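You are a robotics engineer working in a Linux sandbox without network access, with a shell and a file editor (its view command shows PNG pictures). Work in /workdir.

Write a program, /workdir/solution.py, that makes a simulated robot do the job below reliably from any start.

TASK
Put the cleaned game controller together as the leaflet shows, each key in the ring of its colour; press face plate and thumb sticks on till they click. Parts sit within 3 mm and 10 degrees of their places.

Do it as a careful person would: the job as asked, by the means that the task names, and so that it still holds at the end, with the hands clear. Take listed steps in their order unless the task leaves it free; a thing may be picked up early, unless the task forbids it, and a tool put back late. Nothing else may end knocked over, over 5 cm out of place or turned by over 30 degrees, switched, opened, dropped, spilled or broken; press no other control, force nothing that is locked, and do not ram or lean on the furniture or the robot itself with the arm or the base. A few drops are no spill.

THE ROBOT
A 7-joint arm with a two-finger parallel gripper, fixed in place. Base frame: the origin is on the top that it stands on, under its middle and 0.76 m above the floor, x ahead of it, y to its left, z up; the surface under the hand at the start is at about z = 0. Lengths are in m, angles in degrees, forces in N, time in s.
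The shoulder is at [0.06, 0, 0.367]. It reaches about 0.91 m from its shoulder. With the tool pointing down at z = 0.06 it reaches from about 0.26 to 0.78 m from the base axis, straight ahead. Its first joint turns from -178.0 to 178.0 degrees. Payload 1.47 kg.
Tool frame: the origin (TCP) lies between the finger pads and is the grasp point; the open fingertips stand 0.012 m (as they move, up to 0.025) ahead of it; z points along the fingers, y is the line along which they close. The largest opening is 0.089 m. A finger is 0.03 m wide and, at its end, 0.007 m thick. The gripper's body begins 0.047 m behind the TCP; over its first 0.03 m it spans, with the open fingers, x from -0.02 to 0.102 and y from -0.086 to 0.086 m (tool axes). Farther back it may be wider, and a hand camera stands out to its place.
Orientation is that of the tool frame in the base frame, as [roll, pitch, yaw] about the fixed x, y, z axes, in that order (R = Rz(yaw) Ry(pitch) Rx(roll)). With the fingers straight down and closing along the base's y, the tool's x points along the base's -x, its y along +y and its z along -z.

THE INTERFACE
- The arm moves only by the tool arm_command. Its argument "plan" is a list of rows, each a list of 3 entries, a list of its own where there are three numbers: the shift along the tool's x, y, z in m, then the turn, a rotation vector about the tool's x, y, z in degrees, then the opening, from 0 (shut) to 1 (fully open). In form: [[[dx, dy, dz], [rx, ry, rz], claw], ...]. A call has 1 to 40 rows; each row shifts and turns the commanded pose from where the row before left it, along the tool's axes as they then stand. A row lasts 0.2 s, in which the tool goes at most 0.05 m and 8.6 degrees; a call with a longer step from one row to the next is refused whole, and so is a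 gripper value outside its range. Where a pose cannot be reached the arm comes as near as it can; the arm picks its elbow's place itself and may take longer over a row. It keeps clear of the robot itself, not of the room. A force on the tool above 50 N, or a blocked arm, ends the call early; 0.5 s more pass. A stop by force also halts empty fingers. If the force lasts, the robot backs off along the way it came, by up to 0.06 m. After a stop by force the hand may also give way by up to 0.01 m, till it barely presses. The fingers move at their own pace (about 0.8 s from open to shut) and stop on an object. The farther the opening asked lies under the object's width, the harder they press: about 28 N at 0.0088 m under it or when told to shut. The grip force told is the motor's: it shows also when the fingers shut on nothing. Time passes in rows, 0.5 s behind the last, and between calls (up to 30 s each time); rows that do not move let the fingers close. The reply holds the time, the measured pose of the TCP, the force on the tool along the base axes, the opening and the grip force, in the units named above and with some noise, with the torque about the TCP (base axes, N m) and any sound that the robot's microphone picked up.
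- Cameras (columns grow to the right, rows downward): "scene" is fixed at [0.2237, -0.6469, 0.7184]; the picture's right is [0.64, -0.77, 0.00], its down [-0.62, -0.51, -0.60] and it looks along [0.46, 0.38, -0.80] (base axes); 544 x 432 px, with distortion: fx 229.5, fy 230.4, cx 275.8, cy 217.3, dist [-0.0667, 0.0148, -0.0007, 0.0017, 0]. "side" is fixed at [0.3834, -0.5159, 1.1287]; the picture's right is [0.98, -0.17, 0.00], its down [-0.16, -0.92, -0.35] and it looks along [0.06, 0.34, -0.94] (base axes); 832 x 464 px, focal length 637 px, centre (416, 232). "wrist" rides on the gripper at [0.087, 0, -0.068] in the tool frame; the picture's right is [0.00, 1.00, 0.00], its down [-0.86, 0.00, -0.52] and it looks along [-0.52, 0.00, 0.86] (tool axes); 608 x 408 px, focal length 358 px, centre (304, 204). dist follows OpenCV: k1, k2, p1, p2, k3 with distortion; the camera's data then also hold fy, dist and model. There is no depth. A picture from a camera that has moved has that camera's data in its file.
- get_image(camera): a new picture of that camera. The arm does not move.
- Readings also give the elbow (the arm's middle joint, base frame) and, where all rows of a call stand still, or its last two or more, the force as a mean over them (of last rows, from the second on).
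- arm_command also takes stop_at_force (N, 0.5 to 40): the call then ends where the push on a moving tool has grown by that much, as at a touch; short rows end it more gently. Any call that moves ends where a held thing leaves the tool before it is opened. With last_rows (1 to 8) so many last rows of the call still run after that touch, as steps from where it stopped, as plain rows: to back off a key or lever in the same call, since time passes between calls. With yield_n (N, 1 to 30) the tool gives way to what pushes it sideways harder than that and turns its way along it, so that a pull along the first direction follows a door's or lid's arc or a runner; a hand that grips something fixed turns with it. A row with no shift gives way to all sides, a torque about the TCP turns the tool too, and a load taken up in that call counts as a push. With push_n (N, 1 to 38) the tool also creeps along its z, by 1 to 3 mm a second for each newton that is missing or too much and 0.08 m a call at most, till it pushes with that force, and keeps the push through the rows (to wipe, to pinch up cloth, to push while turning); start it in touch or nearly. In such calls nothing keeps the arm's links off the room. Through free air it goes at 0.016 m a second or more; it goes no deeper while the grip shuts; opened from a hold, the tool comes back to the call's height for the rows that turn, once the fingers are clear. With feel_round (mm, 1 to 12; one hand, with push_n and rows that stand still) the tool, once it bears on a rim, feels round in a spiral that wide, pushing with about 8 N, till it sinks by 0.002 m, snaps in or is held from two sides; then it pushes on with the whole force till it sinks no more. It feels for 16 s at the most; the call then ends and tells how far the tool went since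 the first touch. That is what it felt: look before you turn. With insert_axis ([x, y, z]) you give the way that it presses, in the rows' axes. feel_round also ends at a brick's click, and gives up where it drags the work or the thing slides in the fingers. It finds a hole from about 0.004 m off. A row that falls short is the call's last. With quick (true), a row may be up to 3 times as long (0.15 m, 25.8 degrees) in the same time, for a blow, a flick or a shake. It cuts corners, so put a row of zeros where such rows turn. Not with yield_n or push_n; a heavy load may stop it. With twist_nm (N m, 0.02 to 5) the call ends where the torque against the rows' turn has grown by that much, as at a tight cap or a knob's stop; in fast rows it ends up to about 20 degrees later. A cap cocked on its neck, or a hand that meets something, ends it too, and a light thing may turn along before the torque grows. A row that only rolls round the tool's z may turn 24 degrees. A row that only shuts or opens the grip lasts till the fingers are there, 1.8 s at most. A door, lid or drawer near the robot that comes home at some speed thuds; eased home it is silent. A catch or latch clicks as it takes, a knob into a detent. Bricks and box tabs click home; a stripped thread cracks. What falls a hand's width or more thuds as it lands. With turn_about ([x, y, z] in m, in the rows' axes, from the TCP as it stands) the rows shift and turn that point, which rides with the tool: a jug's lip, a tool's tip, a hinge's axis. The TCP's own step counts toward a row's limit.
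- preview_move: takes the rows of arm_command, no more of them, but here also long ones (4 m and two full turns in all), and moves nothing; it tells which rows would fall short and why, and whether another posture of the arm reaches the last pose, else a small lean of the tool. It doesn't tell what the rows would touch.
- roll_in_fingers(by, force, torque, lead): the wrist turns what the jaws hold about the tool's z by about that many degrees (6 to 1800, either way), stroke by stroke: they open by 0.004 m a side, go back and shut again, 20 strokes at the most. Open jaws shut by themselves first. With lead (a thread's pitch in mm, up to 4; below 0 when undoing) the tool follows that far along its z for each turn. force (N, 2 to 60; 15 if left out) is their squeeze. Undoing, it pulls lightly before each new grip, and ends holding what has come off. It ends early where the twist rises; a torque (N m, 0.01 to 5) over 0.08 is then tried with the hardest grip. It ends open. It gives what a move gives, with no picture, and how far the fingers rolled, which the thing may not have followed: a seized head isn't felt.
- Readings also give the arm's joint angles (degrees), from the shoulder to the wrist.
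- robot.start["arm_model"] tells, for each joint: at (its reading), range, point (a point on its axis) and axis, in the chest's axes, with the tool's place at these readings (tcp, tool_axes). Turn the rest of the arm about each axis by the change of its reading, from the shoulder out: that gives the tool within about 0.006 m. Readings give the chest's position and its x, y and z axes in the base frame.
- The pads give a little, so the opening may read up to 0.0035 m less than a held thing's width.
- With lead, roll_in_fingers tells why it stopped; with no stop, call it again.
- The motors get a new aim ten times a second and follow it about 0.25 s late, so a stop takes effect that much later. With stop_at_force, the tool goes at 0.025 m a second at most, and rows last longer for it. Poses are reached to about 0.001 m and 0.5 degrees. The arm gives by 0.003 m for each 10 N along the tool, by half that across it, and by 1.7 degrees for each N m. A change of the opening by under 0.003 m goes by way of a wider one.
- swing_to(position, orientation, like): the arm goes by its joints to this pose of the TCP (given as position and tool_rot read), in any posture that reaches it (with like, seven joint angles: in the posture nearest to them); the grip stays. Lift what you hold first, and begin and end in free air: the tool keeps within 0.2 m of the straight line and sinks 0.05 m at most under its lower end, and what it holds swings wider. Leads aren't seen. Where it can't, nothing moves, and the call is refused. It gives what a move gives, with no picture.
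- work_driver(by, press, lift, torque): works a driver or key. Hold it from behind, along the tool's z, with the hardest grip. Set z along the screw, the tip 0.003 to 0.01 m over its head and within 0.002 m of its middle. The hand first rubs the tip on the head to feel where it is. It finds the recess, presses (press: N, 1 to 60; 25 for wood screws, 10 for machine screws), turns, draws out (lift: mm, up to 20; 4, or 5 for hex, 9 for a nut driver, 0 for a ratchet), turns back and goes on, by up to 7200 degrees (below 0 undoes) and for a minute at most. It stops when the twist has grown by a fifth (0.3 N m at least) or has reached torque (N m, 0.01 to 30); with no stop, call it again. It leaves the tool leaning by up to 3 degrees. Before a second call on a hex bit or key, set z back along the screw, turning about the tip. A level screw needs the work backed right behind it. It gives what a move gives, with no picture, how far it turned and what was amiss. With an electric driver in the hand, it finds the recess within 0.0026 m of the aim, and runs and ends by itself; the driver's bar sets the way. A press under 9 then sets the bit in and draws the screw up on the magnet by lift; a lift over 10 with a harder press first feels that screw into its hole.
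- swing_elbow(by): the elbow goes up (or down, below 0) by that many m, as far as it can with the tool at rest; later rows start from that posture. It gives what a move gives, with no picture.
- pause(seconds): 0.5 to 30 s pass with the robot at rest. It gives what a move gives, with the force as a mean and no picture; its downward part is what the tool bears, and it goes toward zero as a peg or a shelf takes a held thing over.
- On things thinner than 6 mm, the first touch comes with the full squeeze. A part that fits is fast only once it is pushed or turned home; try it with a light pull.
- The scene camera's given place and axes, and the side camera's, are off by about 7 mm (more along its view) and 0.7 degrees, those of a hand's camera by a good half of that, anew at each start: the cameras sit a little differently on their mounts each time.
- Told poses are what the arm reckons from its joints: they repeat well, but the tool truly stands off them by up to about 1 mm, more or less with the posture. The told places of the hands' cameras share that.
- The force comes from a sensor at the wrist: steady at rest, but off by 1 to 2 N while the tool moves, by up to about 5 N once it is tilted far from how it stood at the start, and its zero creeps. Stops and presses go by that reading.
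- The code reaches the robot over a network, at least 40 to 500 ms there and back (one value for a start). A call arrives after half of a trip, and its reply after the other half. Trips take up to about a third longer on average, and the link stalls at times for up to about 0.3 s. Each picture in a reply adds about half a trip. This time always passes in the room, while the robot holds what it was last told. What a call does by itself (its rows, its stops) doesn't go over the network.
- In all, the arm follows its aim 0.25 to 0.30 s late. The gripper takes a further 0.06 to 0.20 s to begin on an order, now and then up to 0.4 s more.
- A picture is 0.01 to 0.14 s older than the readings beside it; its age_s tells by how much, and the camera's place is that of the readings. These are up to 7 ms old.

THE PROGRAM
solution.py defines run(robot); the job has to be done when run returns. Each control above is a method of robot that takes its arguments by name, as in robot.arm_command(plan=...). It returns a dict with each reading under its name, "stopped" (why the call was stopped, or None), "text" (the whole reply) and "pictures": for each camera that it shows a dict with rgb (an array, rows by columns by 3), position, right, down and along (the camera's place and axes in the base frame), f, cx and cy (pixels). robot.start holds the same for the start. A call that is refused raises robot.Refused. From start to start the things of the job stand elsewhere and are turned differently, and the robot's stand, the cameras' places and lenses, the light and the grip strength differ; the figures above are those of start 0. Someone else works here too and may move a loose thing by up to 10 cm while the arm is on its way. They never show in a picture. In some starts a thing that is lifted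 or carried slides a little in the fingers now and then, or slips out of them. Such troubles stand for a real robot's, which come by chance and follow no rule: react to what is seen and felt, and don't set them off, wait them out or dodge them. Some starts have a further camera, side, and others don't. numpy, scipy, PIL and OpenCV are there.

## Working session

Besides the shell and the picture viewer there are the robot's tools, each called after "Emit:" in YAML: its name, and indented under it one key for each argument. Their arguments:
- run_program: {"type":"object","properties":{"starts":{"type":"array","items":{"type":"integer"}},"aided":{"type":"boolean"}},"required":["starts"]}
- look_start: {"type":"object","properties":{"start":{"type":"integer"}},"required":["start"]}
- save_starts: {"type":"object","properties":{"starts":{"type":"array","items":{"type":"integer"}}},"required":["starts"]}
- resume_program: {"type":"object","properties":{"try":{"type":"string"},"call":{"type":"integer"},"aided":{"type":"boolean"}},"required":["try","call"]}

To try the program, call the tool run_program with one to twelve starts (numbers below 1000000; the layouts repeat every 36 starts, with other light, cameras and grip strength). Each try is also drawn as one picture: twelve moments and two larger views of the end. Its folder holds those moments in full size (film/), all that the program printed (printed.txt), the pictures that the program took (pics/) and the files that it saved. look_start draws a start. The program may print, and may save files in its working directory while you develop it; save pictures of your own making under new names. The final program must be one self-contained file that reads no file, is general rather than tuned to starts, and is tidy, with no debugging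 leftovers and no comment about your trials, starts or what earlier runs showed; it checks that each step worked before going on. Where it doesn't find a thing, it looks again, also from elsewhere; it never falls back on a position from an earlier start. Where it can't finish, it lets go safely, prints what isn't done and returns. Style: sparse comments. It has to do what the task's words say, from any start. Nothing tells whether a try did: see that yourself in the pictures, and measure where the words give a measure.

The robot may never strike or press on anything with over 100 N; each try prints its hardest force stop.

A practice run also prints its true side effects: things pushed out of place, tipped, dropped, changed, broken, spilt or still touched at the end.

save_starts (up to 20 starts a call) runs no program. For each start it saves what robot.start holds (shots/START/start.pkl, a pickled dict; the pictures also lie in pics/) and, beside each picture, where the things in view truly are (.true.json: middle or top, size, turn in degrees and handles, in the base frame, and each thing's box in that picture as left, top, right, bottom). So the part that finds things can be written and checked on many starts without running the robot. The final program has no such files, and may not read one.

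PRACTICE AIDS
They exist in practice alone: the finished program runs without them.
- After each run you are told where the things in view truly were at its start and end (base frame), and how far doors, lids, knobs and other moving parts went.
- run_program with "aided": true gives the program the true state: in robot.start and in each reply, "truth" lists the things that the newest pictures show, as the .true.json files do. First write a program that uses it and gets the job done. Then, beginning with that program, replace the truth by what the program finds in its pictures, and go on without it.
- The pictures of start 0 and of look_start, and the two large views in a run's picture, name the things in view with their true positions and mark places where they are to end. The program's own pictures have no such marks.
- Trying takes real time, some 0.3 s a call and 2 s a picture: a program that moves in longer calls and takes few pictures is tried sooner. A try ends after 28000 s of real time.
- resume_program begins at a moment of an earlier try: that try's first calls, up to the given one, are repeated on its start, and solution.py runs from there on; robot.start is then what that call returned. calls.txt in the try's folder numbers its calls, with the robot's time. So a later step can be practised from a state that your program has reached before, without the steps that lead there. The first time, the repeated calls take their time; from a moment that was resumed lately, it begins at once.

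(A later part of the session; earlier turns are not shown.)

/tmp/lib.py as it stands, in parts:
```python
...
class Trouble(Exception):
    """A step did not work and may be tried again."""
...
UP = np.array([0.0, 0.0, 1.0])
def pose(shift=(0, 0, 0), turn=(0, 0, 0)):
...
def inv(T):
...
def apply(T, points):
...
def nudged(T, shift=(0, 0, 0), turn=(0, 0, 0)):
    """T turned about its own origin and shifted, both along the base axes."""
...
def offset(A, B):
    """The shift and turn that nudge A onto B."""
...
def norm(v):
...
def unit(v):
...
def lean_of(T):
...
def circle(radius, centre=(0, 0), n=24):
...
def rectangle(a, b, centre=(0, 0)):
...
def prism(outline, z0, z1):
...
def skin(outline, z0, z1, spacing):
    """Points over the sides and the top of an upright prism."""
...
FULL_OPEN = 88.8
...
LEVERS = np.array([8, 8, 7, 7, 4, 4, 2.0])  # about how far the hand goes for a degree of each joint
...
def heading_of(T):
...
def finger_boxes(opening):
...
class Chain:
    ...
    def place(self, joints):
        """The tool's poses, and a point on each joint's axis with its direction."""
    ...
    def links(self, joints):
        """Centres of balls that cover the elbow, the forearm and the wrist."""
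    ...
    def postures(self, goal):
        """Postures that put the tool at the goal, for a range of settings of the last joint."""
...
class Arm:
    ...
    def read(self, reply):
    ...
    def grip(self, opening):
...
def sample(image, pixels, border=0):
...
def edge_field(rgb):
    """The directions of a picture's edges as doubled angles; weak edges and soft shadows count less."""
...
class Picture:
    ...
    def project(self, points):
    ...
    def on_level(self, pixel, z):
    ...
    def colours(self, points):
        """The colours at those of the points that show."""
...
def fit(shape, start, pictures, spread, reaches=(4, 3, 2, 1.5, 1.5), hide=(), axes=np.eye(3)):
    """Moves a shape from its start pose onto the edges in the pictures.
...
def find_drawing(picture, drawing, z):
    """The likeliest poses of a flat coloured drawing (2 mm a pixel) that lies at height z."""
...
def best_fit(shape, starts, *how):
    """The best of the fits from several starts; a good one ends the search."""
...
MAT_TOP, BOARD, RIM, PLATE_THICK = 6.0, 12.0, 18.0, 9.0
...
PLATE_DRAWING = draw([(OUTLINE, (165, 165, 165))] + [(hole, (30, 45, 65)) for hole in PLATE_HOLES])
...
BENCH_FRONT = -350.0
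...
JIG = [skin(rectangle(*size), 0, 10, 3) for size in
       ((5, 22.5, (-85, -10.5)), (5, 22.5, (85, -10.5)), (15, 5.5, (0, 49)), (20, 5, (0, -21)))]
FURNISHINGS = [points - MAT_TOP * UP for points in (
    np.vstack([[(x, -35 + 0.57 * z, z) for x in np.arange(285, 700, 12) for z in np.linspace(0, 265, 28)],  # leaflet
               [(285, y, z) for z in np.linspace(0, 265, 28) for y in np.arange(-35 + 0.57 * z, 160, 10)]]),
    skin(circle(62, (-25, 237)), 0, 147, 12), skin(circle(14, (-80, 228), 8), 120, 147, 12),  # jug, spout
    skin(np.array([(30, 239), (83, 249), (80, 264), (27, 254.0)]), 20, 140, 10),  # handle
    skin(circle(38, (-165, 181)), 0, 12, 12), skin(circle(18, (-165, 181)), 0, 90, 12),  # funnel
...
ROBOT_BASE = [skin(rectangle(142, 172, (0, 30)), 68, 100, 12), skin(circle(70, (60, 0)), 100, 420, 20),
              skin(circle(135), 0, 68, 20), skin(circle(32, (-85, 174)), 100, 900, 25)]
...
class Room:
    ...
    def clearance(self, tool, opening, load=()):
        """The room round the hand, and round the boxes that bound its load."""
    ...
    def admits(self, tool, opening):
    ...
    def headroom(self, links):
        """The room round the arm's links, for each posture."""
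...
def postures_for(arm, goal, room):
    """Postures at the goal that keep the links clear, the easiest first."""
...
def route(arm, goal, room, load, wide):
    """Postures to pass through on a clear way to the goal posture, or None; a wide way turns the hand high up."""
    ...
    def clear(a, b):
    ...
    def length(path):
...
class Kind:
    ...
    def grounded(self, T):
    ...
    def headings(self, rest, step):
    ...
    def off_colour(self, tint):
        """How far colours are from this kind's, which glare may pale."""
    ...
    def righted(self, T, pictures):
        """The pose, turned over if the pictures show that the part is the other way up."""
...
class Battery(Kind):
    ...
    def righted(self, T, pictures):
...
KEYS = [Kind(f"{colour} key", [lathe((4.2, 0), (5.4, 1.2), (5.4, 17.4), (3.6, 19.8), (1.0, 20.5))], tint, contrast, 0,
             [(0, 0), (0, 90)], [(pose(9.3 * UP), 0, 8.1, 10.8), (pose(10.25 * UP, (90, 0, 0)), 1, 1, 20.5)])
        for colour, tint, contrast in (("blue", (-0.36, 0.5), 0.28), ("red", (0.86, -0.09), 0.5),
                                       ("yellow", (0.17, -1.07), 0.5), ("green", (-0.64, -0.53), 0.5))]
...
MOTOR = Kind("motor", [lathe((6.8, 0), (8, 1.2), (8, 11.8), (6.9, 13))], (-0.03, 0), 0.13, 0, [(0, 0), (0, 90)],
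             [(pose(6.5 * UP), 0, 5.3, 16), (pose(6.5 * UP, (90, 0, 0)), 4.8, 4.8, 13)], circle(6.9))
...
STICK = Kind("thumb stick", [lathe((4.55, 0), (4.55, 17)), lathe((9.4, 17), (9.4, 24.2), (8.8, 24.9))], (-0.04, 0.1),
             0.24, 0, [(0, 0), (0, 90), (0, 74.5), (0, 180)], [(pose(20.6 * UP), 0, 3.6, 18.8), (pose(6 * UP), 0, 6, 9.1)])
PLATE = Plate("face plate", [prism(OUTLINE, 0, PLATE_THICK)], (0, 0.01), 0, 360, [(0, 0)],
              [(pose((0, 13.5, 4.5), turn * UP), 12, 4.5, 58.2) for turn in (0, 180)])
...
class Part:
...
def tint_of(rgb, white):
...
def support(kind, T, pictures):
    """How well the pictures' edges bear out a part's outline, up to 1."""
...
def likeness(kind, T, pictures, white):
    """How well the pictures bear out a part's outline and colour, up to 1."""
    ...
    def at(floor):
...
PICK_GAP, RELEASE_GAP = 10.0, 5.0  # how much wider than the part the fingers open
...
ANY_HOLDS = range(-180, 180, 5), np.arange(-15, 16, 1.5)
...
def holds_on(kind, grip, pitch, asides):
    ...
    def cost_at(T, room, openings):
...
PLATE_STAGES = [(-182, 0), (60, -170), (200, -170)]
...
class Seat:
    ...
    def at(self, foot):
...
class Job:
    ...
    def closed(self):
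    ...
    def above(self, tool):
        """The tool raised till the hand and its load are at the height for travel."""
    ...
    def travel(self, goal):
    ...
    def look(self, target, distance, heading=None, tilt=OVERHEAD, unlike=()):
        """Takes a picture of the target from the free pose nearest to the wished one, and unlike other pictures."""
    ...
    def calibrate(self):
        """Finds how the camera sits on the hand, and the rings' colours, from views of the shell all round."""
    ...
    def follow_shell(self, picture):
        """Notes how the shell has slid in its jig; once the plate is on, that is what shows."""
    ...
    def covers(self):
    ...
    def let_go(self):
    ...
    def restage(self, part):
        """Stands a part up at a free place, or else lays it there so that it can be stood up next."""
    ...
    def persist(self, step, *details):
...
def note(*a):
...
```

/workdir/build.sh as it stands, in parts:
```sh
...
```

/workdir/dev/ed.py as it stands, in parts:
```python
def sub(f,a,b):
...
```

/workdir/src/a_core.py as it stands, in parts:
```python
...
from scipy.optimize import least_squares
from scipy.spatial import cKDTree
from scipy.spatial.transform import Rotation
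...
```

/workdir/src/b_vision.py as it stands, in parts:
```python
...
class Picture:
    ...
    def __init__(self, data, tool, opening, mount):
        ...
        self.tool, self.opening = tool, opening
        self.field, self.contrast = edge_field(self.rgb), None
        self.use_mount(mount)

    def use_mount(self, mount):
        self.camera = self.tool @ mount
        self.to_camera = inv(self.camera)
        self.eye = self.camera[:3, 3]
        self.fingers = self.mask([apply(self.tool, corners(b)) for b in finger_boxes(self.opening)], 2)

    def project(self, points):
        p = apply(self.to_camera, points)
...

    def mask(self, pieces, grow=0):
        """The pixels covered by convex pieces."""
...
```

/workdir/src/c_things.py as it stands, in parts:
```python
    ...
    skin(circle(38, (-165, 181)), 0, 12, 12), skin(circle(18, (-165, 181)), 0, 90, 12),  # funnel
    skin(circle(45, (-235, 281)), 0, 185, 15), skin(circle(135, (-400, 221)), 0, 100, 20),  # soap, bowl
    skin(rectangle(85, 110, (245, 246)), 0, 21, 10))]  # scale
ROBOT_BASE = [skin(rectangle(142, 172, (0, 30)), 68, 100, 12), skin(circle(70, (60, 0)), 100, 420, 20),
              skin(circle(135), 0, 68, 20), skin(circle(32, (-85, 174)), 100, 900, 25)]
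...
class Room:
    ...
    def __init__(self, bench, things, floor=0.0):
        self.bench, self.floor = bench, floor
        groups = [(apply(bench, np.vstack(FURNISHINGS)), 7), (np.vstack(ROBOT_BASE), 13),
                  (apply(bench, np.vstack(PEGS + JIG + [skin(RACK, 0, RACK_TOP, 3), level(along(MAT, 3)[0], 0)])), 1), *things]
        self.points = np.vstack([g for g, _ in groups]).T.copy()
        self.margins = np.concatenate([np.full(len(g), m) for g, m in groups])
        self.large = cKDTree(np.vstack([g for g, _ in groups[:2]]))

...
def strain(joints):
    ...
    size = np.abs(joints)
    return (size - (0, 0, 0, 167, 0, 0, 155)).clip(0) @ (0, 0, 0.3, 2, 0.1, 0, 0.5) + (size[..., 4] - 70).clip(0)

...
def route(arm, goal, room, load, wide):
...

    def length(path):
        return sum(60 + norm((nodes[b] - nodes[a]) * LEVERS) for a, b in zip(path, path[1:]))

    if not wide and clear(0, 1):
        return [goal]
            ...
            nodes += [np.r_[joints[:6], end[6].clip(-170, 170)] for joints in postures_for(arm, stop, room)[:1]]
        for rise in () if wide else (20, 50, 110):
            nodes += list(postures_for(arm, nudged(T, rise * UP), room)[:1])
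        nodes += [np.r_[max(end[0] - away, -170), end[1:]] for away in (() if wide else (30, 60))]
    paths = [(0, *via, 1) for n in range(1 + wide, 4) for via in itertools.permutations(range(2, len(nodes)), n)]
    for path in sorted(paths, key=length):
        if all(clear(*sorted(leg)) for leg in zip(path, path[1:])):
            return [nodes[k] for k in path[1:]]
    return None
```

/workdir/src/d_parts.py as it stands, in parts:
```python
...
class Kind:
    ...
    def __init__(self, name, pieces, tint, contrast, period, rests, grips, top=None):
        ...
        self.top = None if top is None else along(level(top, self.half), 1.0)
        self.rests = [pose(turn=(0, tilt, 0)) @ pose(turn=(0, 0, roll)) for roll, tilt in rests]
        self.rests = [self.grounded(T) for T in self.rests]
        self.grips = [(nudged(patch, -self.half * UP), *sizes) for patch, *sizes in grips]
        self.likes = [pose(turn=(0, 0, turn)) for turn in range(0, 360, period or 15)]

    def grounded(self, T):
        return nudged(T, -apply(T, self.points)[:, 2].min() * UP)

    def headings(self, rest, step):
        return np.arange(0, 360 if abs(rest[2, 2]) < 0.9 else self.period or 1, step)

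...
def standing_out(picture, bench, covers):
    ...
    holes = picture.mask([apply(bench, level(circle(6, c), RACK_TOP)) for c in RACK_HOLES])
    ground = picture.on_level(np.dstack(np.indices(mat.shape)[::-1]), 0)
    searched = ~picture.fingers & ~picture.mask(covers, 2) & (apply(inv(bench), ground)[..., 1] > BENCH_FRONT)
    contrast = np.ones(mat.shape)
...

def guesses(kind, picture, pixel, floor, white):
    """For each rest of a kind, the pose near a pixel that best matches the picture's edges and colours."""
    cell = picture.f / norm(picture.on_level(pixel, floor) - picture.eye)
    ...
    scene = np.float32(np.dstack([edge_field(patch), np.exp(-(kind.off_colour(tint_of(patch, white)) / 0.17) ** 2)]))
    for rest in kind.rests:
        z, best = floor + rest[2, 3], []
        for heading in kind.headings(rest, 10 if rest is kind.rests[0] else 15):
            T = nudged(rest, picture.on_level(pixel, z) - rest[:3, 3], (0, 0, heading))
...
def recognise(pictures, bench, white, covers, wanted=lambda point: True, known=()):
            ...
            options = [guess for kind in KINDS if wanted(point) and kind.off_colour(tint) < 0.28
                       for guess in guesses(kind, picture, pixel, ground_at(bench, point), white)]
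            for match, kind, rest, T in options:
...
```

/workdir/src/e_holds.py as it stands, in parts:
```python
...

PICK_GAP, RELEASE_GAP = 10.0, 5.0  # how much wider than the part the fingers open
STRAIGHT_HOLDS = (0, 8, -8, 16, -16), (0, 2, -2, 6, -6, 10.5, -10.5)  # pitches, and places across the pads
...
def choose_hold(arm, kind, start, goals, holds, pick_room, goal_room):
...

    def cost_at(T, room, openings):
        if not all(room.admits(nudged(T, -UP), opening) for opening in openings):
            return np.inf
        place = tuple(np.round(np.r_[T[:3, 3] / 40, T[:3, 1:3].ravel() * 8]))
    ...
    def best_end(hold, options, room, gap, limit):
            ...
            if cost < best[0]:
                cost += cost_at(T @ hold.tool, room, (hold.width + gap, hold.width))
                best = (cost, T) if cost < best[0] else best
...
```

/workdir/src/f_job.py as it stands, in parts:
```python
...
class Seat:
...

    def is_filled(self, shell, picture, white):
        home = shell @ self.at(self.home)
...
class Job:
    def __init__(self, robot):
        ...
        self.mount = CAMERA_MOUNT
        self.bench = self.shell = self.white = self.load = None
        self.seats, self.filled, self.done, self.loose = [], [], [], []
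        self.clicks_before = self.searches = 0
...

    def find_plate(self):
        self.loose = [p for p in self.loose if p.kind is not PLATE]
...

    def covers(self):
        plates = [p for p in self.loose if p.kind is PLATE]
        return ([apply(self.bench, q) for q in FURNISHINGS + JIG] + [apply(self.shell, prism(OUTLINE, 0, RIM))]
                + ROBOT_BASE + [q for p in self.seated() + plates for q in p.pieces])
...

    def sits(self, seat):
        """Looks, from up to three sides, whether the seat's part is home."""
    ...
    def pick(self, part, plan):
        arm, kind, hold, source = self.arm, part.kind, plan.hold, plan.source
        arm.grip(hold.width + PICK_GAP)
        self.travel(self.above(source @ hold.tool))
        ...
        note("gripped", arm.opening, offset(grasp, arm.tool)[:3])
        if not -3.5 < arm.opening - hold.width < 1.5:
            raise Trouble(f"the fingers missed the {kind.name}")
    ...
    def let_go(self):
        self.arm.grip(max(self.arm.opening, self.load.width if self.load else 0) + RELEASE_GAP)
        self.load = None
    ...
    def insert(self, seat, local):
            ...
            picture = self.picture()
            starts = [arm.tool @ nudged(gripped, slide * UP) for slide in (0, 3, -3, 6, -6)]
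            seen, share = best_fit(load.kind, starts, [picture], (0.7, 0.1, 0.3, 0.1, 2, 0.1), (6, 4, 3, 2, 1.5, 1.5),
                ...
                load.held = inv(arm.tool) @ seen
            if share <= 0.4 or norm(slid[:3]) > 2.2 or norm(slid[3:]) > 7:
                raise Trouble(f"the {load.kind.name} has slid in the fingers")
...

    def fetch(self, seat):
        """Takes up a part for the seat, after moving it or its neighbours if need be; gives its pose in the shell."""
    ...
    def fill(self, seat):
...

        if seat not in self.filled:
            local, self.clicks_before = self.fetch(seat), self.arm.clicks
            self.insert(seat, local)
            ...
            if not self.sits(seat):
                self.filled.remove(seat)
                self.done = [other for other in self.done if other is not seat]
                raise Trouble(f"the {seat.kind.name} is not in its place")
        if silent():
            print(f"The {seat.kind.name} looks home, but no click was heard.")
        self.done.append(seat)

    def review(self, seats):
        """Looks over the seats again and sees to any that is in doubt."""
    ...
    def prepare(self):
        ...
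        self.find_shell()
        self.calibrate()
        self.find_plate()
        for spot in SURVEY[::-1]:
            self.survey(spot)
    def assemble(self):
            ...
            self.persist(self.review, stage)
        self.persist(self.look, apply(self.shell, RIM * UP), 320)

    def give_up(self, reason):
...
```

```bash
cd /workdir/dev; python - <<'E'
from ed import *
sub(J,'''            starts = [arm.tool @ nudged(gripped, slide * UP) for slide in (0, 3, -3, 6, -6)]''','''            # One view cannot tell a slide along the fingers from one across them, so both count as the latter.
            starts = [arm.tool @ nudged(gripped, (slide, 0, 0)) for slide in (0, 3, -3, 6, -6)]''')
sub(J,"norm(slid[:3]) > 2.2","norm(slid[:3]) > 2.5")
sub(J,"arm.opening - hold.width < 1.5","arm.opening - hold.width < 2.5")
E
sh ../build.sh
cat > t_why.py <<'E'
from lg import *
j,p=load('030_start19',35)
B=inv(j.bench)
print([(q.kind.name,apply(B,q.centre).round().tolist()) for q in j.loose])
part=min((q for q in j.loose if q.kind is MOTOR),key=lambda q:norm(apply(B,q.centre)[:2]-(262,104)))
room=j.room(part); kind=MOTOR; out=[]
for pitch in range(-35,66,10):
    hs=[h for h in holds_on(kind,kind.grips[0],pitch,ANY_HOLDS[1][::2])]
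    best=[]
    for like in kind.likes:
        c=[min(room.clearance(nudged(part.pose@like@h.tool,-UP),o) for o in (16,26)) for h in hs[::3]]
        k=int(np.argmax(c)); T=part.pose@like@hs[::3][k].tool
        best.append((round(c[k],1),round(heading_of(B@T)),len(j.arm.chain.postures(T)),len(postures_for(j.arm,T,room))))
    print(pitch,sorted(best)[::-1][:3])
cv2.imwrite('/tmp/m.png',np.hstack([bgr(pic('030_start19',i,j.mount),0.7) for i in (34,35)]))
E
python t_why.py
```

```text
[('face plate', [-182.0, 0.0, 5.0]), ('blue key', [-125.0, 82.0, 10.0]), ('green key', [213.0, -202.0, 4.0]), ('yellow key', [190.0, -22.0, 10.0]), ('red key', [105.0, -175.0, 4.0]), ('motor', [123.0, -58.0, 11.0]), ('motor', [168.0, -65.0, 11.0]), ('motor', [277.0, -22.0, 2.0]), ('motor', [277.0, 6.0, 1.0]), ('thumb stick', [135.0, 66.0, 13.0]), ('cross key', [230.0, 12.0, 10.0]), ('thumb stick', [0.0, 85.0, 12.0]), ('motor', [262.0, 104.0, 7.0])]
-35 [(np.float64(-1.6), -2, 27, 26), (np.float64(-3.6), 28, 30, 30), (np.float64(-4.4), -17, 21, 18)]
-25 [(np.float64(-1.6), 28, 24, 24), (np.float64(-1.6), -2, 20, 20), (np.float64(-2.0), 13, 21, 21)]
-15 [(np.float64(-3.4), -2, 16, 16), (np.float64(-5.4), 13, 14, 14), (np.float64(-5.8), -17, 17, 17)]
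-5 [(np.float64(-14.4), -2, 14, 0), (np.float64(-17.7), 13, 12, 0), (np.float64(-18.4), -17, 16, 0)]
5 [(np.float64(-14.0), -182, 17, 0), (np.float64(-14.5), -167, 17, 0), (np.float64(-15.1), -197, 16, 0)]
15 [(np.float64(-13.2), -197, 17, 17), (np.float64(-13.3), -152, 19, 19), (np.float64(-13.8), -182, 17, 17)]
25 [(np.float64(-11.8), -182, 22, 22), (np.float64(-12.6), -197, 18, 18), (np.float64(-12.9), -167, 24, 23)]
35 [(np.float64(-11.9), -242, 14, 0), (np.float64(-13.5), -227, 16, 0), (np.float64(-13.8), -212, 17, 13)]
45 [(np.float64(-5.1), -182, 34, 24), (np.float64(-5.4), -167, 35, 33), (np.float64(-5.9), -137, 33, 33)]
55 [(np.float64(-1.9), -167, 31, 26), (np.float64(-1.9), -182, 32, 23), (np.float64(-4.5), -137, 31, 31)]
65 [(np.float64(-1.9), -182, 30, 24), (np.float64(-2.1), -137, 29, 29), (np.float64(-8.4), -152, 27, 27)]
```

View /tmp/m.png

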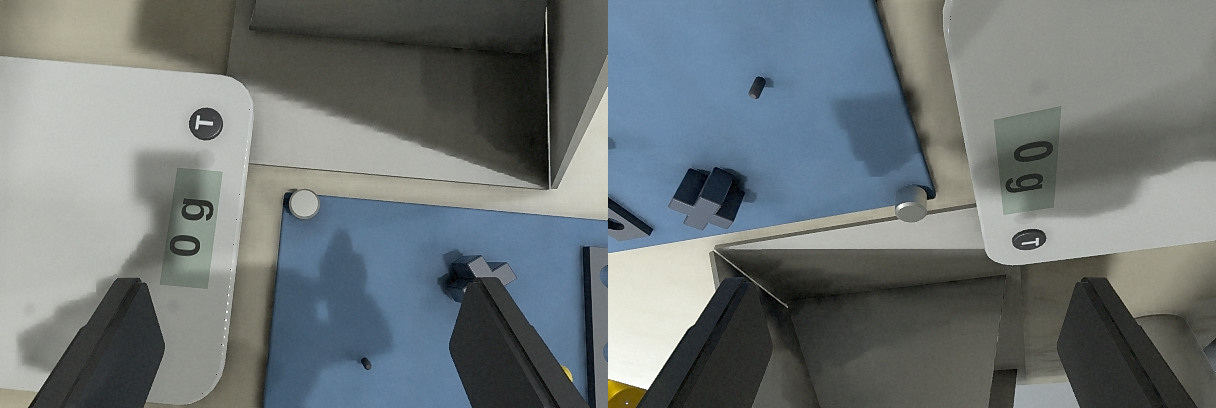

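```bash
cd /workdir/dev; cat > t_why.py <<'E'
from lg import *
j,p=load('030_start19',35)
B=inv(j.bench); P=[pic('030_start19',i,j.mount) for i in (34,35)]
def ray(p,uv):
    d=np.r_[(np.array(uv)-p.centre)/p.f,1]@p.camera[:3,:3].T; return apply(B,p.eye),B[:3,:3]@unit(d)
def lev(p,uv,z):
    return apply(B,p.on_level(np.array(uv,float),z))
print('p34 base front corner',lev(P[0],(550,188),3),'base at scale',lev(P[0],(252,164),3),'base back edge',lev(P[0],(229,75),3),lev(P[0],(237,0),3))
print('p34 rear leg foot',lev(P[0],(250,30),3),lev(P[0],(545,56),3))
print('p35',lev(P[1],(716-608,246),3),lev(P[1],(975-608,207),3),'leg foot',lev(P[1],(1005-608,277),3),lev(P[1],(788-608,306),3))
print('scale top corners',lev(P[0],(252,100),18),lev(P[0],(222,380),18),lev(P[0],(200,73),18))
ims=[]
for p in P:
    im=bgr(p,0.6)
    for g in FURNISHINGS[:1]+FURNISHINGS[-1:]:
        for q in p.project(apply(j.bench,g)): cv2.circle(im,tuple(np.int32(q)),1,(0,0,255),-1)
    ims.append(im)
cv2.imwrite('/tmp/m.png',np.hstack(ims))
E
python t_why.py; python - <<'E'
import json,glob
seen=set()
for f in sorted(glob.glob('/workdir/shots/*/pics/*.true.json')):
    for t in json.load(open(f))['things']:
        if 'leaflet' in t['name'] or t['name']=='kitchen scale':
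            k=(t['name'],tuple(t['size']),tuple(t['foot_top_z']))
            if k not in seen: seen.add(k); print(t)
E
```

```text
p34 base front corner [285.5 -34.3  -3.4] base at scale [284.2 135.4  -3.4] base back edge [337.2 155.1  -3.4] [386.9 156.2  -3.4]
p34 rear leg foot [367.5 146.   -3.4] [367.  -33.   -3.4]
p35 [283.5 -30.5  -3.4] [285.6 134.3  -3.4] leg foot [373.  145.7  -3.4] [378.7 -33.4  -3.4]
scale top corners [315.9 136.9  11.6] [172.9 135.3  11.6] [328.9 167.1  11.6]
{'name': 'kitchen scale', 'centre': [0.697, -0.01, 0.009], 'size': [0.17, 0.22, 0.018], 'yaw': -45.0, 'tilt': 0, 'foot_top_z': [0.0, 0.018], 'box': [213, 156, 240, 193]}
{'name': 'controller leaflet', 'centre': [0.813, -0.318, 0.133], 'size': [0.42, 0.193, 0.265], 'yaw': -45.0, 'tilt': 0, 'foot_top_z': [0.0, 0.265], 'box': [146, 74, 215, 168]}
```

View /tmp/m.png

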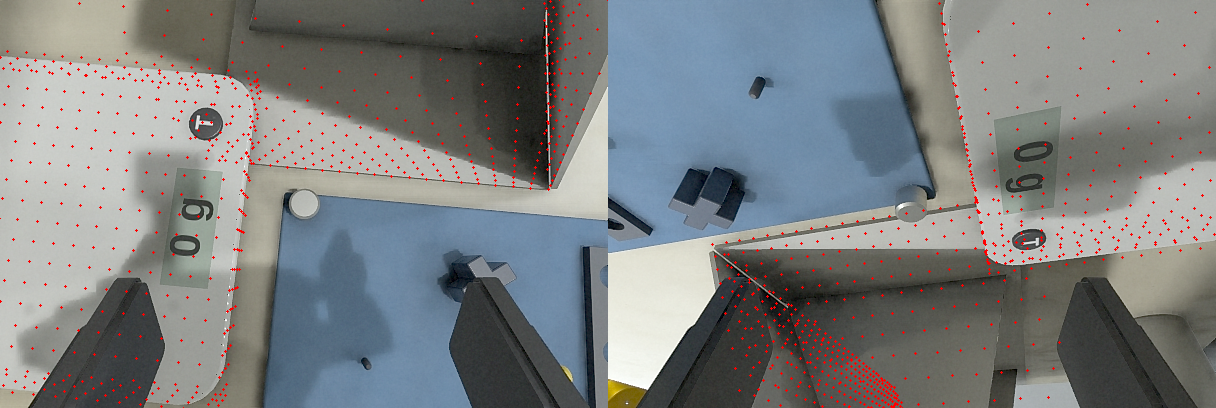

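```bash
cd /workdir/dev; python - <<'E'
from ed import *
sub(C,'''skin(circle(135, (-400, 221)), 0, 100, 20),  # soap, bowl
    skin(rectangle(85, 110, (245, 246)), 0, 21, 10))]  # scale
''','''skin(circle(135, (-400, 221)), 0, 100, 20))]  # soap, bowl
SCALE = skin(rectangle(85, 110, (245, 245)), -MAT_TOP, 13, 6)
''')
sub(C,'''        groups = [(apply(bench, np.vstack(FURNISHINGS)), 7), (np.vstack(ROBOT_BASE), 13),
''','''        groups = [(apply(bench, np.vstack(FURNISHINGS)), 7), (np.vstack(ROBOT_BASE), 13), (apply(bench, SCALE), 2.5),
''')
sub(C,"for g, _ in groups[:2]]))","for g, _ in groups[:3]]))")
sub(J,"for q in FURNISHINGS + JIG]","for q in (*FURNISHINGS, *JIG, SCALE)]")
sub(H,'''PICK_GAP, RELEASE_GAP = 10.0, 5.0  # how much wider than the part the fingers open''','''WIDE_GAP, NARROW_GAP = 10.0, 5.0  # how much wider than the part the fingers open''')
sub(H,'''    def cost_at(T, room, openings):
        if not all(room.admits(nudged(T, -UP), opening) for opening in openings):''','''    def cost_at(T, room, width, gap):
        if not all(room.admits(nudged(T, -UP), opening) for opening in (width + NARROW_GAP, width)):''')
sub(H,"for opening in openings)\n        return 1.5","for opening in (width + gap, width))\n        return 1.5")
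sub(H,"room, (hold.width + gap, hold.width))","room, hold.width, gap)")
for f in (H,J):
    s=open('/workdir/'+f).read().replace('PICK_GAP','WIDE_GAP').replace('RELEASE_GAP','NARROW_GAP'); open('/workdir/'+f,'w').write(s)
sub(J,'''        arm.grip(hold.width + WIDE_GAP)
''','''        roomy = self.room(part).admits(source @ hold.tool, hold.width + WIDE_GAP)
        arm.grip(hold.width + (WIDE_GAP if roomy else NARROW_GAP))
''')
E
sh ../build.sh; grep -B8 "TROUBLE no clear way" ../runs/030_start23/notes.txt | head -3;  grep restage ../runs/030_*/notes.txt | cut -c9-
cat > t_why.py <<'E'
from lg import *
j,p=load('030_start19',35)
B=inv(j.bench); j.pick=lambda *a:None; j.set_down=lambda *a:None
part=min((q for q in j.loose if q.kind is MOTOR),key=lambda q:norm(apply(B,q.centre)[:2]-(262,104)))
t=time.time(); print(j.restage(part),time.time()-t)
j,p=load('030_start23',39); B=inv(j.bench); j.arm.opening=j.arm.asked=20.8
g=np.array([-125.0,70.5,55.1,139.2,1.9,29.3,-122.3]); room=j.room(floor=39)
T=j.arm.chain.place(g[None])[0][0]; print(T[:3,3],apply(B,T[:3,3]),T[:3,2],room.clearance(T,20.8),room.headroom(j.arm.chain.links(g[None])))
print(postures_for(j.arm,T,room)[:4]); print(j.arm.chain.links(g[None])[0])
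for rise in (20,50,110): print(postures_for(j.arm,nudged(T,rise*UP),room)[:1])
E
python t_why.py
```

```text
 285 p39 found blue key [ 1.1 -67.9  5.9] 90.02 0.80
 285 p39 restage blue key 90.02 0.00 [-10.9  0.0 23.3] 11.83 [ 80.0 -94.0 10.3] 22.19 22.19
 289 p39 no route [-28.5 13.6  1.3 147.3 14.3 18.1 94.4] [-125.0  70.5  55.1 139.2  1.9  29.3 -122.3] False
030_start12/notes.txt: 263 p33 restage blue key 90.02 0.00 [-10.9  0.0 25.3] 15.84 [140.0 -94.0 10.2] 26.47 26.47
030_start19/notes.txt:  80 p13 restage battery 15.95 0.00 [-0.1 0.0 22.8] 4.23 [ 0.0 85.0 6.5] 10.28 10.28
030_start19/notes.txt: 257 p30 restage thumb stick 0.04 0.00 [-13.9  0.0 27.6] 11.06 [ 0.0 85.0 12.4] 14.18 14.18
030_start22/notes.txt: 276 p38 restage red key 90.00 0.00 [-10.9  0.0 25.3] 15.84 [ 80.0 -94.0 10.2] 24.98 24.98
030_start23/notes.txt: 250 p36 restage blue key 90.02 90.00 [-3.6 0.0 22.2] 16.44 [ 0.0 -68.0  5.4] 18.62 41.68
030_start23/notes.txt: 285 p39 restage blue key 90.02 0.00 [-10.9  0.0 23.3] 11.83 [ 80.0 -94.0 10.3] 22.19 22.19
030_start23/notes.txt: 301 p41 restage blue key 90.04 0.00 [-10.9  0.0 23.3] 11.83 [ 80.0 -94.0 10.3] 22.20 22.20
030_start26/notes.txt: 239 p30 restage motor 0.03 0.00 [ 6.0 0.0 22.3] 10.44 [ 0.0 -68.0  6.5] 12.77 12.77
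030_start26/notes.txt: 353 p38 restage cross key 15.93 0.00 [-3.2 0.0 22.7] 5.16 [ 0.0 85.0 10.0] 8.80 8.80
030_start26/notes.txt: 676 p71 restage thumb stick 0.05 0.00 [-7.7 0.0 24.5] 12.71 [ 0.0 85.0 12.4] 21.43 21.43
restage motor 0.0870299556025525 8.537736462515939e-07 [-10.5   0.   23.3] 20.325565854473883 [130.    0.    6.5] 40.058509374912866 40.058509374912866
True 50.619372606277466
[ 396.2 -177.8   73.7] [  1.  -84.5  67.6] [ 0.7  0.6 -0.4] 10.1467830793503 [103.6]
[[-125.    70.5   55.1  139.2    1.9   29.3 -122.3]
 [-126.7   72.8   55.4  139.2   -3.6   29.3 -118.3]
 [-123.3   68.2   54.7  139.1    7.4   29.5 -126.3]
 [ -75.    38.5   16.6  133.5   66.8   58.4 -166.3]]
[[ -59.3 -260.7  448.2]
 [-115.7 -251.3  378.6]
 [ -13.3 -309.1  307.4]
 [  24.2 -315.3  353.7]
 [ 109.6 -296.1  287.2]
 [ 215.4 -277.8  229.9]
 [ 174.6 -269.   180.1]
 [ 235.2 -333.2  177.8]]
[[ -64.4   33.3    6.2  134.8   70.6   65.2 -166.3]]
[[ -96.    33.7   37.4  138.7   57.6   52.7 -156.3]]
[[ -55.1   16.1   -3.9  140.4   68.7   73.1 -156.3]]
```

```bash
cd /workdir/dev; python - <<'E'
from ed import *
cut(C,"    def length(path):","    if not wide and clear","")
cut(C,"        for rise in () if wide",None,'''        for rise in () if wide else (20, 50, 110):
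            raised = postures_for(arm, nudged(T, rise * UP), room)
            nodes += [*raised[:1], *sorted(raised, key=lambda joints: norm((joints - end) * LEVERS))[:1]]
        nodes += [np.r_[max(end[0] - away, -170), end[1:]] for away in (() if wide else (30, 60))]
    lengths = 60 + norm((np.array(nodes)[:, None] - nodes) * LEVERS)
    blocked = (0, 1)
    while blocked:
        lengths[blocked] = lengths[blocked[::-1]] = np.inf
        distance, onward = dijkstra(lengths, indices=1, return_predecessors=True)
        if np.isinf(distance[0]):
            return None
        path = [0]
        while path[-1] != 1:
            path.append(onward[path[-1]])
        blocked = next((leg for leg in zip(path, path[1:]) if not clear(*sorted(leg))), None)
    return [nodes[k] for k in path[1:]]
''')
sub(A,"from scipy.spatial import cKDTree","from scipy.sparse.csgraph import dijkstra\nfrom scipy.spatial import cKDTree")
sub(C,"return (size - (0, 0, 0, 167, 0, 0, 155)).clip(0) @ (0, 0, 0.3, 2, 0.1, 0, 0.5) + (size[..., 4] - 70).clip(0)",
 "return (size - (0, 60, 0, 167, 70, 0, 155)).clip(0) @ (0, 1, 0.3, 2, 1, 0, 0.5) + 0.1 * size[..., 4]")
E
sh ../build.sh
cat > t_why.py <<'E'
from lg import *
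j,p=load('030_start23',39); B=inv(j.bench); j.arm.opening=j.arm.asked=20.8
g=np.array([-125.0,70.5,55.1,139.2,1.9,29.3,-122.3]); room=j.room(floor=39)
t=time.time(); print(np.array(route(j.arm,g,room,[],False)),time.time()-t)
T=j.arm.chain.place(g[None])[0][0]; print(postures_for(j.arm,T,room)[:3])
print(np.array(route(j.arm,postures_for(j.arm,T,room)[0],room,[],True)),time.time()-t)
E
python t_why.py; python t_plan.py 0 10 14 23 35; grep -h "in hand" ../runs/030_*/notes.txt | awk '{print $5,$6,$7,$8,$9}' | tr -d '[]' | awk '{if ($1>1.3||$1<-1.3||$2>1||$2<-1) print}' | tr '\n' ';'; grep -B4 -A4 "left the tool" ../runs/030_start29/notes.txt; grep -B2 -A1 "left the" ../runs/030_start29/moves.txt
```

```text
[[ -22.5    4.1   -5.5  147.6   11.2   27.4   97.2]
 [ -96.    33.7   37.4  138.7   57.6   52.7 -156.3]
 [-127.9   69.8   58.1  141.    -0.6   30.2 -118.3]
 [-125.    70.5   55.1  139.2    1.9   29.3 -122.3]] 0.4365541934967041
[[ -75.    38.5   16.6  133.5   66.8   58.4 -166.3]
 [-100.8   47.7   40.7  135.6   49.7   42.7 -156.3]
 [-111.7   55.8   49.2  137.3   35.    35.2 -146.3]]
[[ -38.6  -11.9   -0.1  151.    -0.    41.    94.3]
 [ -75.    38.5   16.6  133.5   66.8   58.4 -166.3]] 0.48509860038757324
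0 6/20 1/31 1/0 1/0 2/10 2/0 1/0 2/31 2/31 2/31 1/31 3/25 3/40 3/25 2/25 2/25 2/40 1.8 [164.  54.  73. 171.  57.  82. 170.]
10 2/20 1/31 1/0 1/0 2/25 2/0 1/0 1/31 1/31 2/31 1/31 2/25 2/40 4/25 2/25 2/25 2/25 1.0 [ 56.  51.  19. 170.  67.  83. 168.]
 1.7 -2.7 0.1 0.77; 2.1 -2.4 4.4 0.77;-0.0 -3.0 -0.2 0.60 ;0.4 3.0 2.5 0.61 ; 2.3 -2.6 -0.5 0.79; 1.7 -2.7 -0.8 0.86; 2.3 -2.6 -1.0 0.90; 2.2 -2.6 -0.6 0.77; 2.7 -2.5 -1.2 0.83;-2.1 2.5 0.5 0.77 ; 0.8 -3.1 -3.4 0.70; 1.9 -2.6 4.6 0.90; 1.8 -2.7 0.7 0.93; 2.3 -2.6 0.8 0.79; 2.2 -2.6 0.7 0.81; 1.1 -2.8 1.0 0.86; 1.4 -2.6 -0.4 0.63;-1.5 -0.4 0.7 0.74 ; 1.1 -2.6 0.2 0.62; 367 p46 found red key [198.9 87.4 10.5] 0.06 0.92
 367 p46 hold [-0.0 0.0 23.2] 0.00 10.80 8.47
 388 p47 hover [0.7 0.3 0.0] 0.81 0.83
 393 p47 gripped 10.70 [-0.4 -0.7 0.0]
 399 p47 TROUBLE the held thing left the tool; the commanded pose is now the measured one
 415 p50 found red key [103.5 38.4 10.2] 0.01 0.89
 415 p50 hold [-0.0 0.0 23.2] 0.00 10.80 8.47
 432 p51 hover [-0.1 -0.2 -0.0] 0.76 0.89
 437 p51 gripped 10.70 [-0.1 -0.4 -0.9]
 393.4 [199.4  87.4  33.7] t-0 w10.7 F[ 0.4 -0.3 -0.3]  
 395.5 [198.5  87.4  75.9] t0 w10.7 F[-0.1 -0.6 -0.4]  
 398.7 [63.3 19.  76. ] t0 w1.3 F[ 0.2 -0.1 -0.6]  the held thing left the tool; the commanded pose i
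 400.2 [63.3 19.  76. ] t0 w6.7 F[ 0.2 -0.1 -0.6]  Traceback (most recent call last):
  File "/workdir/dev/t_plan.py", line 17, in <module>
    try: j.look(apply(M[s],p),d,h,tl); out.append('%d/%d'%(r.n-n,np.degrees(np.arctan2(j.arm.tool[2,0],-j.arm.tool[2,2]))+.5))
         ~~~~~~^^^^^^^^^^^^^^^^^^^^^^
  File "/tmp/lib.py", line 1128, in look
    self.arm.grip(FULL_OPEN)
    ~~~~~~~~~~~~~^^^^^^^^^^^
  File "/tmp/lib.py", line 305, in grip
    self.follow([self.tool] * 3)
    ~~~~~~~~~~~^^^^^^^^^^^^^^^^^
  File "/tmp/lib.py", line 283, in follow
    reply = self.read(self.robot.arm_command(plan=rows[k:k + 40], **guards))
                      ^^^^^^^^^^^^^^^^^^^^^^
AttributeError: 'R' object has no attribute 'arm_command'
```

```bash
cd /workdir/dev; python - <<'E'
from ed import *
sub(B,'''        self.field, self.contrast = edge_field(self.rgb), None
        self.use_mount(mount)

    def use_mount(self, mount):
        self.camera = self.tool @ mount
''','''        self.field = edge_field(self.rgb)
        self.camera = self.tool @ mount
''')
sub(B,'''for b in finger_boxes(self.opening)], 2)
''','''for b in finger_boxes(self.opening)], 2)
        self.contrast = np.float32(~self.fingers)
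''')
sub(B,'''    def mask(self''','''    def ground(self, z):
        """The point at height z behind each pixel."""
        return self.on_level(np.dstack(np.indices(self.rgb.shape[:2])[::-1]), z)

    def mask(self''')
sub(P,'''    ground = picture.on_level(np.dstack(np.indices(mat.shape)[::-1]), 0)
    searched = ~picture.fingers & ~picture.mask(covers, 2) & (apply(inv(bench), ground)[..., 1] > BENCH_FRONT)''',
'''    searched = ~picture.fingers & ~picture.mask(covers, 2) & (apply(inv(bench), picture.ground(0))[..., 1] > BENCH_FRONT)''')
sub(P,'''        self.rests = [pose(turn=(0, tilt, 0)) @ pose(turn=(0, 0, roll)) for roll, tilt in rests]
        self.rests = [self.grounded(T) for T in self.rests]
''','''        self.rests = [self.resting(*rest) for rest in rests]
''')
sub(P,'''    def grounded(self, T):
        return''','''    def resting(self, roll, tilt):
        T = pose(turn=(0, tilt, 0)) @ pose(turn=(0, 0, roll))
        return''')
sub(P,'''    def headings(self, rest, step):
        return np.arange(0, 360 if abs(rest[2, 2]) < 0.9 else self.period or 1, step)''','''    def headings(self, rest):
        return np.arange(0, 360, 15) if abs(rest[2, 2]) < 0.99 else np.arange(0, self.period or 1, 10)''')
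sub(P,'''def guesses(kind, picture, pixel, floor, white):
    """For each rest of a kind,''','''def guesses(kind, rests, picture, pixel, floor, white):
    """For each rest,''')
sub(P,'''    for rest in kind.rests:
        z, best''','''    for rest in rests:
        z, best''')
sub(P,"kind.headings(rest, 10 if rest is kind.rests[0] else 15)","kind.headings(rest)")
sub(P,"guesses(kind, picture, pixel, ground_at","guesses(kind, kind.rests, picture, pixel, ground_at")
open('/workdir/'+P,'a').write('''

def changes(picture, earlier, z, region):
    """The points at height z within a region where the picture differs from an earlier one, the plainest first."""
    size, ground = picture.f / (picture.eye[2] - z), picture.ground(z)
    now, then = (np.log(cv2.GaussianBlur(rgb, (0, 0), 1) + 15) for rgb in (picture.rgb, sample(earlier.rgb, earlier.project(ground))))
    searched = picture.mask([region]) & ~picture.fingers & ~earlier.fingers
    differs = now - then - np.median((now - then)[searched], 0)
    differs = (norm(differs - differs.mean(2, keepdims=True)) + 0.5 * np.abs(differs.mean(2))) * searched
    differs = cv2.morphologyEx(np.float32(differs), cv2.MORPH_OPEN, np.ones((int(3.5 * size),) * 2))
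    differs = cv2.GaussianBlur(differs, (0, 0), 4 * size)
    peaks = (differs == cv2.dilate(differs, np.ones((int(24 * size),) * 2))) & (differs > 0.05)
    note("changes", np.sort(differs[peaks])[::-1] * 100)
    return ground[peaks][np.argsort(-differs[peaks])]


def tumbled(kind, pictures, point, white):
    """The likeliest pose of a part that lies anyhow near a point."""
    rests = [kind.resting(roll, tilt) for tilt in range(0, 181 if kind is STICK or kind in KEYS else 91, 18)
             for roll in np.arange(0, (kind.period if tilt else 0) or 1, 22.5)]
    found = []
    for picture in pictures:
        options = guesses(kind, rests, picture, picture.project(point), point[2] - 6, white)
        for *_, T in sorted(options, key=lambda option: -option[0])[:6]:
            depths = [nudged(T, step * unit(T[:3, 3] - picture.eye)) for step in range(-16, 17, 2)]
            T = fit(kind, max(depths, key=lambda U: support(kind, U, pictures)), pictures, (3, 3, 3, 12, 12, 12))[0]
            found.append(Part(kind, kind.righted(T, pictures), likeness(kind, T, pictures, white), True))
    return max(found, key=lambda part: part.share)
''')
sub(J,"self.bench = self.shell = self.white = self.load = None","self.bench = self.shell = self.white = self.overview = self.load = self.lost = None")
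cut(J,"    def find_plate(self):","    def covers(self):",'''    def plate_in(self, picture):
        """The face plate in a picture, whether flat on the mat or askew on something, or None."""
        guesses = [nudged(T, -PLATE.half * UP) for T in find_drawing(picture, PLATE_DRAWING, MAT_TOP + PLATE_THICK)]
        T, share = best_fit(PLATE, guesses, [picture], (9, 9, 0.5, 0.3, 0.3, 4), (6, 4, 3, 2, 1.5, 1.5))
        if share < 0.85:
            guesses = [nudged(T, -PLATE.half * UP) @ pose(turn=(*lean, 0))
                       for z in (25, 42) for T in find_drawing(picture, PLATE_DRAWING, z)[:4]
                       for lean in ((0, 0), (0, 9), (0, -9), (12, 0), (-12, 0))]
            askew = best_fit(PLATE, guesses, [picture], (15, 15, 15, 9, 9, 9), (12, 9, 6, 4, 3, 2, 1.5, 1.5))
            T, share = askew if askew[1] > share + 0.05 else (T, share)
        face = picture.colours(apply(T, PLATE.solid[PLATE.solid[:, 2] == PLATE.half]))
        note("plate", offset(self.bench, T), share)
        if share > 0.55 and PLATE.off_colour(tint_of(np.median(face, 0), self.white)) < 0.25:
            return Part(PLATE, T, share)

    def find_plate(self):
        self.loose = [p for p in self.loose if p.kind is not PLATE]
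        for spot in (PLATE_STAGES[0], (-60, 0), (-220, 70), (-170, -100), (-290, 0), (-100, 100), (40, -130)):
            plate = self.plate_in(self.look(apply(self.bench, (*spot, 0)), 240, tilt=25))
            if plate:
                self.loose.append(plate)
                return plate
        raise Trouble("the face plate is not in sight")

''')
sub(J,'''    def sits(self, seat):''','''    def look_over_shell(self):
        return self.look(apply(self.shell, RIM * UP), 240)

    def find_fallen(self, kind):
        """Looks for a lost part on the shell, where that differs from how it last looked."""
        self.arm.grip(FULL_OPEN)
        self.travel(self.overview.tool)
        picture, z = self.picture(), MAT_TOP + RIM + PLATE_THICK * self.closed()
        if kind is PLATE:
            return self.plate_in(picture)
        for point in changes(picture, self.overview, z, apply(self.shell, prism(rectangle(100, 65), 0, 30)))[:3]:
            pictures = [self.look(point, 150, tilt=25)]
            for _ in range(2):
                pictures.append(self.look(point, 150, tilt=0, unlike=pictures))
            part = tumbled(kind, pictures, point, self.white)
            note("fallen", kind.name, apply(inv(self.bench), part.centre), lean_of(part.pose), part.share)
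            if part.share > 0.42:
                self.follow_shell(pictures[0])
                return part

    def sits(self, seat):''')
sub(J,'''            self.load = None
            return self.let_go()''','''            self.load, self.lost = None, load.kind if load else self.lost
            return self.let_go()''')
sub(J,'''    def fetch(self, seat):''','''    def clear_shell(self):
        """Takes a lost part off the shell, unless it has dropped into a seat of its own."""
        self.loose = [p for p in self.loose if p.kind is not self.lost or norm(p.centre - self.shell[:3, 3]) > 120]
        part = self.find_fallen(self.lost)
        if part:
            seats = [s for s in self.seats if s not in self.filled and s.has_caught(part, self.shell)]
            self.filled += seats
            self.loose += [] if seats else [part]
            if not seats and not self.restage(part):
                raise Trouble(f"the fingers cannot get at the {part.kind.name} on the shell")
        self.lost = None

    def fetch(self, seat):''')
sub(J,'''    def is_filled(self''','''    def has_caught(self, part, shell):
        error = min((offset(shell @ self.at(self.home) @ like, part.pose) for like in self.kind.likes), key=norm)
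        return part.kind is self.kind and norm(error[:2]) < 2.5 and norm(error[3:]) < 12 and error[2] < self.entry - self.home - 2

    def is_filled(self''')
sub(J,'''        if seat not in self.filled:
            local,''','''        if self.lost:
            self.clear_shell()
        if seat not in self.filled:
            local,''')
sub(J,'''                self.filled.remove(seat)
''','''                self.filled.remove(seat)
                self.lost = seat.kind
''')
sub(J,'''        self.done.append(seat)
''','''        self.done.append(seat)
        self.overview = self.look_over_shell()
''')
sub(J,'''        self.calibrate()
        self.find_plate()''','''        self.calibrate()
        self.overview = self.look_over_shell()
        self.find_plate()''')
sub(J,'''        self.persist(self.look, apply(self.shell, RIM * UP), 320)
''','''        self.persist(self.look_over_shell)
''')
E
cat > drop.py <<'E'

_insert=Job.insert; _rng=np.random.default_rng(int(time.time())%100000); _dropped=collections.Counter()
def _ins(self,seat,local):
    if _dropped[id(seat)]<1:
        _dropped[id(seat)]+=1
        goal=self.above(self.shell@local@inv(self.load.held)); d=(self.arm.tool[:3,3]-goal[:3,3])*(1,1,0)
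        self.travel(nudged(goal,unit(d)*min(norm(d),_rng.uniform(4,90 if seat.kind is PLATE else 45)),(0,0,_rng.uniform(-12,12))))
        self.arm.grip(self.load.width+12); self.arm.grip(max(0,self.load.width-9))
        raise Trouble('dropped '+seat.kind.name)
    return _insert(self,seat,local)
Job.insert=_ins
E
grep -n "use_mount\|grounded" ../src/*.py; sh ../build.sh dev/drop.py
```

```text
(no output)
```

Emit:
run_program:
  starts: [0]

```text
start 0: the program ran to its end; ended at 403 s after 167 calls; force stops 0; side effects: none; picture: runs/031_start0/film.png
truly, at the start (base frame, m): rumble motor middle [0.274, -0.212, 0.007], turned -74.0 degrees; rumble motor middle [0.434, -0.219, 0.013], turned -41.0 degrees; orange battery middle [0.52, -0.173, 0.013], turned 45.0 degrees; yellow push key middle [0.442, -0.338, 0.01], turned 103.0 degrees; red push key middle [0.491, -0.209, 0.016], turned -60.0 degrees; green push key middle [0.413, -0.319, 0.01], turned -33.0 degrees; blue push key middle [0.423, -0.168, 0.016], turned -45.0 degrees; cross key middle [0.474, -0.256, 0.016], turned 115.0 degrees; face plate middle [0.22, 0.117, 0.011], turned -45.0 degrees; thumb stick middle [0.571, -0.125, 0.018], turned 170.0 degrees; thumb stick middle [0.498, -0.144, 0.018], turned 75.0 degrees; controller shell middle [0.349, -0.011, 0.022], turned -45.0 degrees; blue work mat middle [0.354, -0.007, 0.008], turned -45.0 degrees; kitchen scale tare button middle [0.675, -0.11, 0.019], slid to -0.0 (shut 0.0, open 0.002); measuring jug middle [0.516, 0.163, 0.073], turned -35.0 degrees; kitchen scale middle [0.697, -0.01, 0.009], turned -45.0 degrees
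truly, at the end (base frame, m): 
truly, parts that move: kitchen scale tare button slides from 0 (shut) to 2 (open) mm: -0 at the start, -0 to -0 on the way, -0 at the end; right bench drawer slides from 0 (shut) to 310 (open) mm: 0 at the start, 0 to 0 on the way, 0 at the end
dropped battery
the fingers met something beside the battery
the fingers met something beside the battery
the fingers met something beside the battery
the fingers met something beside the battery
the fingers met something beside the battery
the fingers met something beside the battery
the fingers met something beside the battery
Stopped: the fingers met something beside the battery. Not in place: battery, motor, motor, cross key, blue key, red key, yellow key, green key, face plate, thumb stick, thumb stick.
filled 0 clicks 0 cpu 163
```

```bash
cd /workdir; head -22 runs/031_start0/notes.txt; grep -B1 "stopped in" runs/031_start0/moves.txt | head -6;  python dev/lg.py 3 0.85 031_start0:7,16,17,18,19,20
```

```text
  33 p6 rings [3.5 0.4 3.0 3.2]
  39 p8 plate [-128.2 129.1  5.1  0.1  -0.1  -0.1] 0.99
  92 p14 found battery [235.4  6.5  5.8] 0.09 0.87
  92 p14 hold [ 6.2 0.0 26.0] -16.00 35.80 8.03
 101 p15 hover [ 0.6 -0.4 -0.4] 0.72 0.79
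 107 p15 gripped 35.90 [ 0.2 -0.3 -1.5]
 116 p15 TROUBLE dropped battery
 125 p16 changes [119.9]
 130 p19 fallen battery [13.8 25.8 17.1] 26.94 0.82
 130 p19 shell [ 0.6 0.1 -0.1 -0.0] 0.91
 130 p19 restage battery 26.94 0.00 [ 0.3 0.0 28.7] 5.97 [ 0.0 85.0 6.5] 13.76 13.76
 150 p20 hover [-0.5 0.5 -0.1] 0.83 0.82
 154 p20 TROUBLE the fingers met something beside the battery
 164 p21 changes [121.2  5.4  5.3]
 169 p24 fallen battery [14.0 25.9 17.1] 26.31 0.82
 169 p24 shell [ 0.4 -0.2 0.0 -0.1] 0.89
 169 p24 restage battery 26.31 0.00 [ 0.3 0.0 27.8] 5.80 [ 0.0 85.0 6.5] 12.09 12.09
 190 p25 hover [-0.7 0.2 -0.2] 0.80 0.81
 194 p25 TROUBLE the fingers met something beside the battery
 204 p26 changes [120.6]
 209 p29 fallen battery [13.7 25.7 17.0] 26.01 0.84
 209 p29 shell [ 0.1 -0.1 -0.2 0.0] 0.89
 150.3 [15.  26.2 68.8] t-3 w30.0 F[ 0.4 -0.3 -0.2]  
 153.7 [14.4 26.4 47. ] t-3 w30.0 F[ 0.1 -0.2  0.5]  stopped in row 13: the force on the tool changed b
--
 190.2 [13.3 25.4 68.4] t2 w30.0 F[ 0.1 -0.7 -0.2]  
 193.5 [12.6 25.5 47.6] t1 w30.0 F[ 0.1 -0.8  0.6]  stopped in row 13: the force on the tool changed b
--
```

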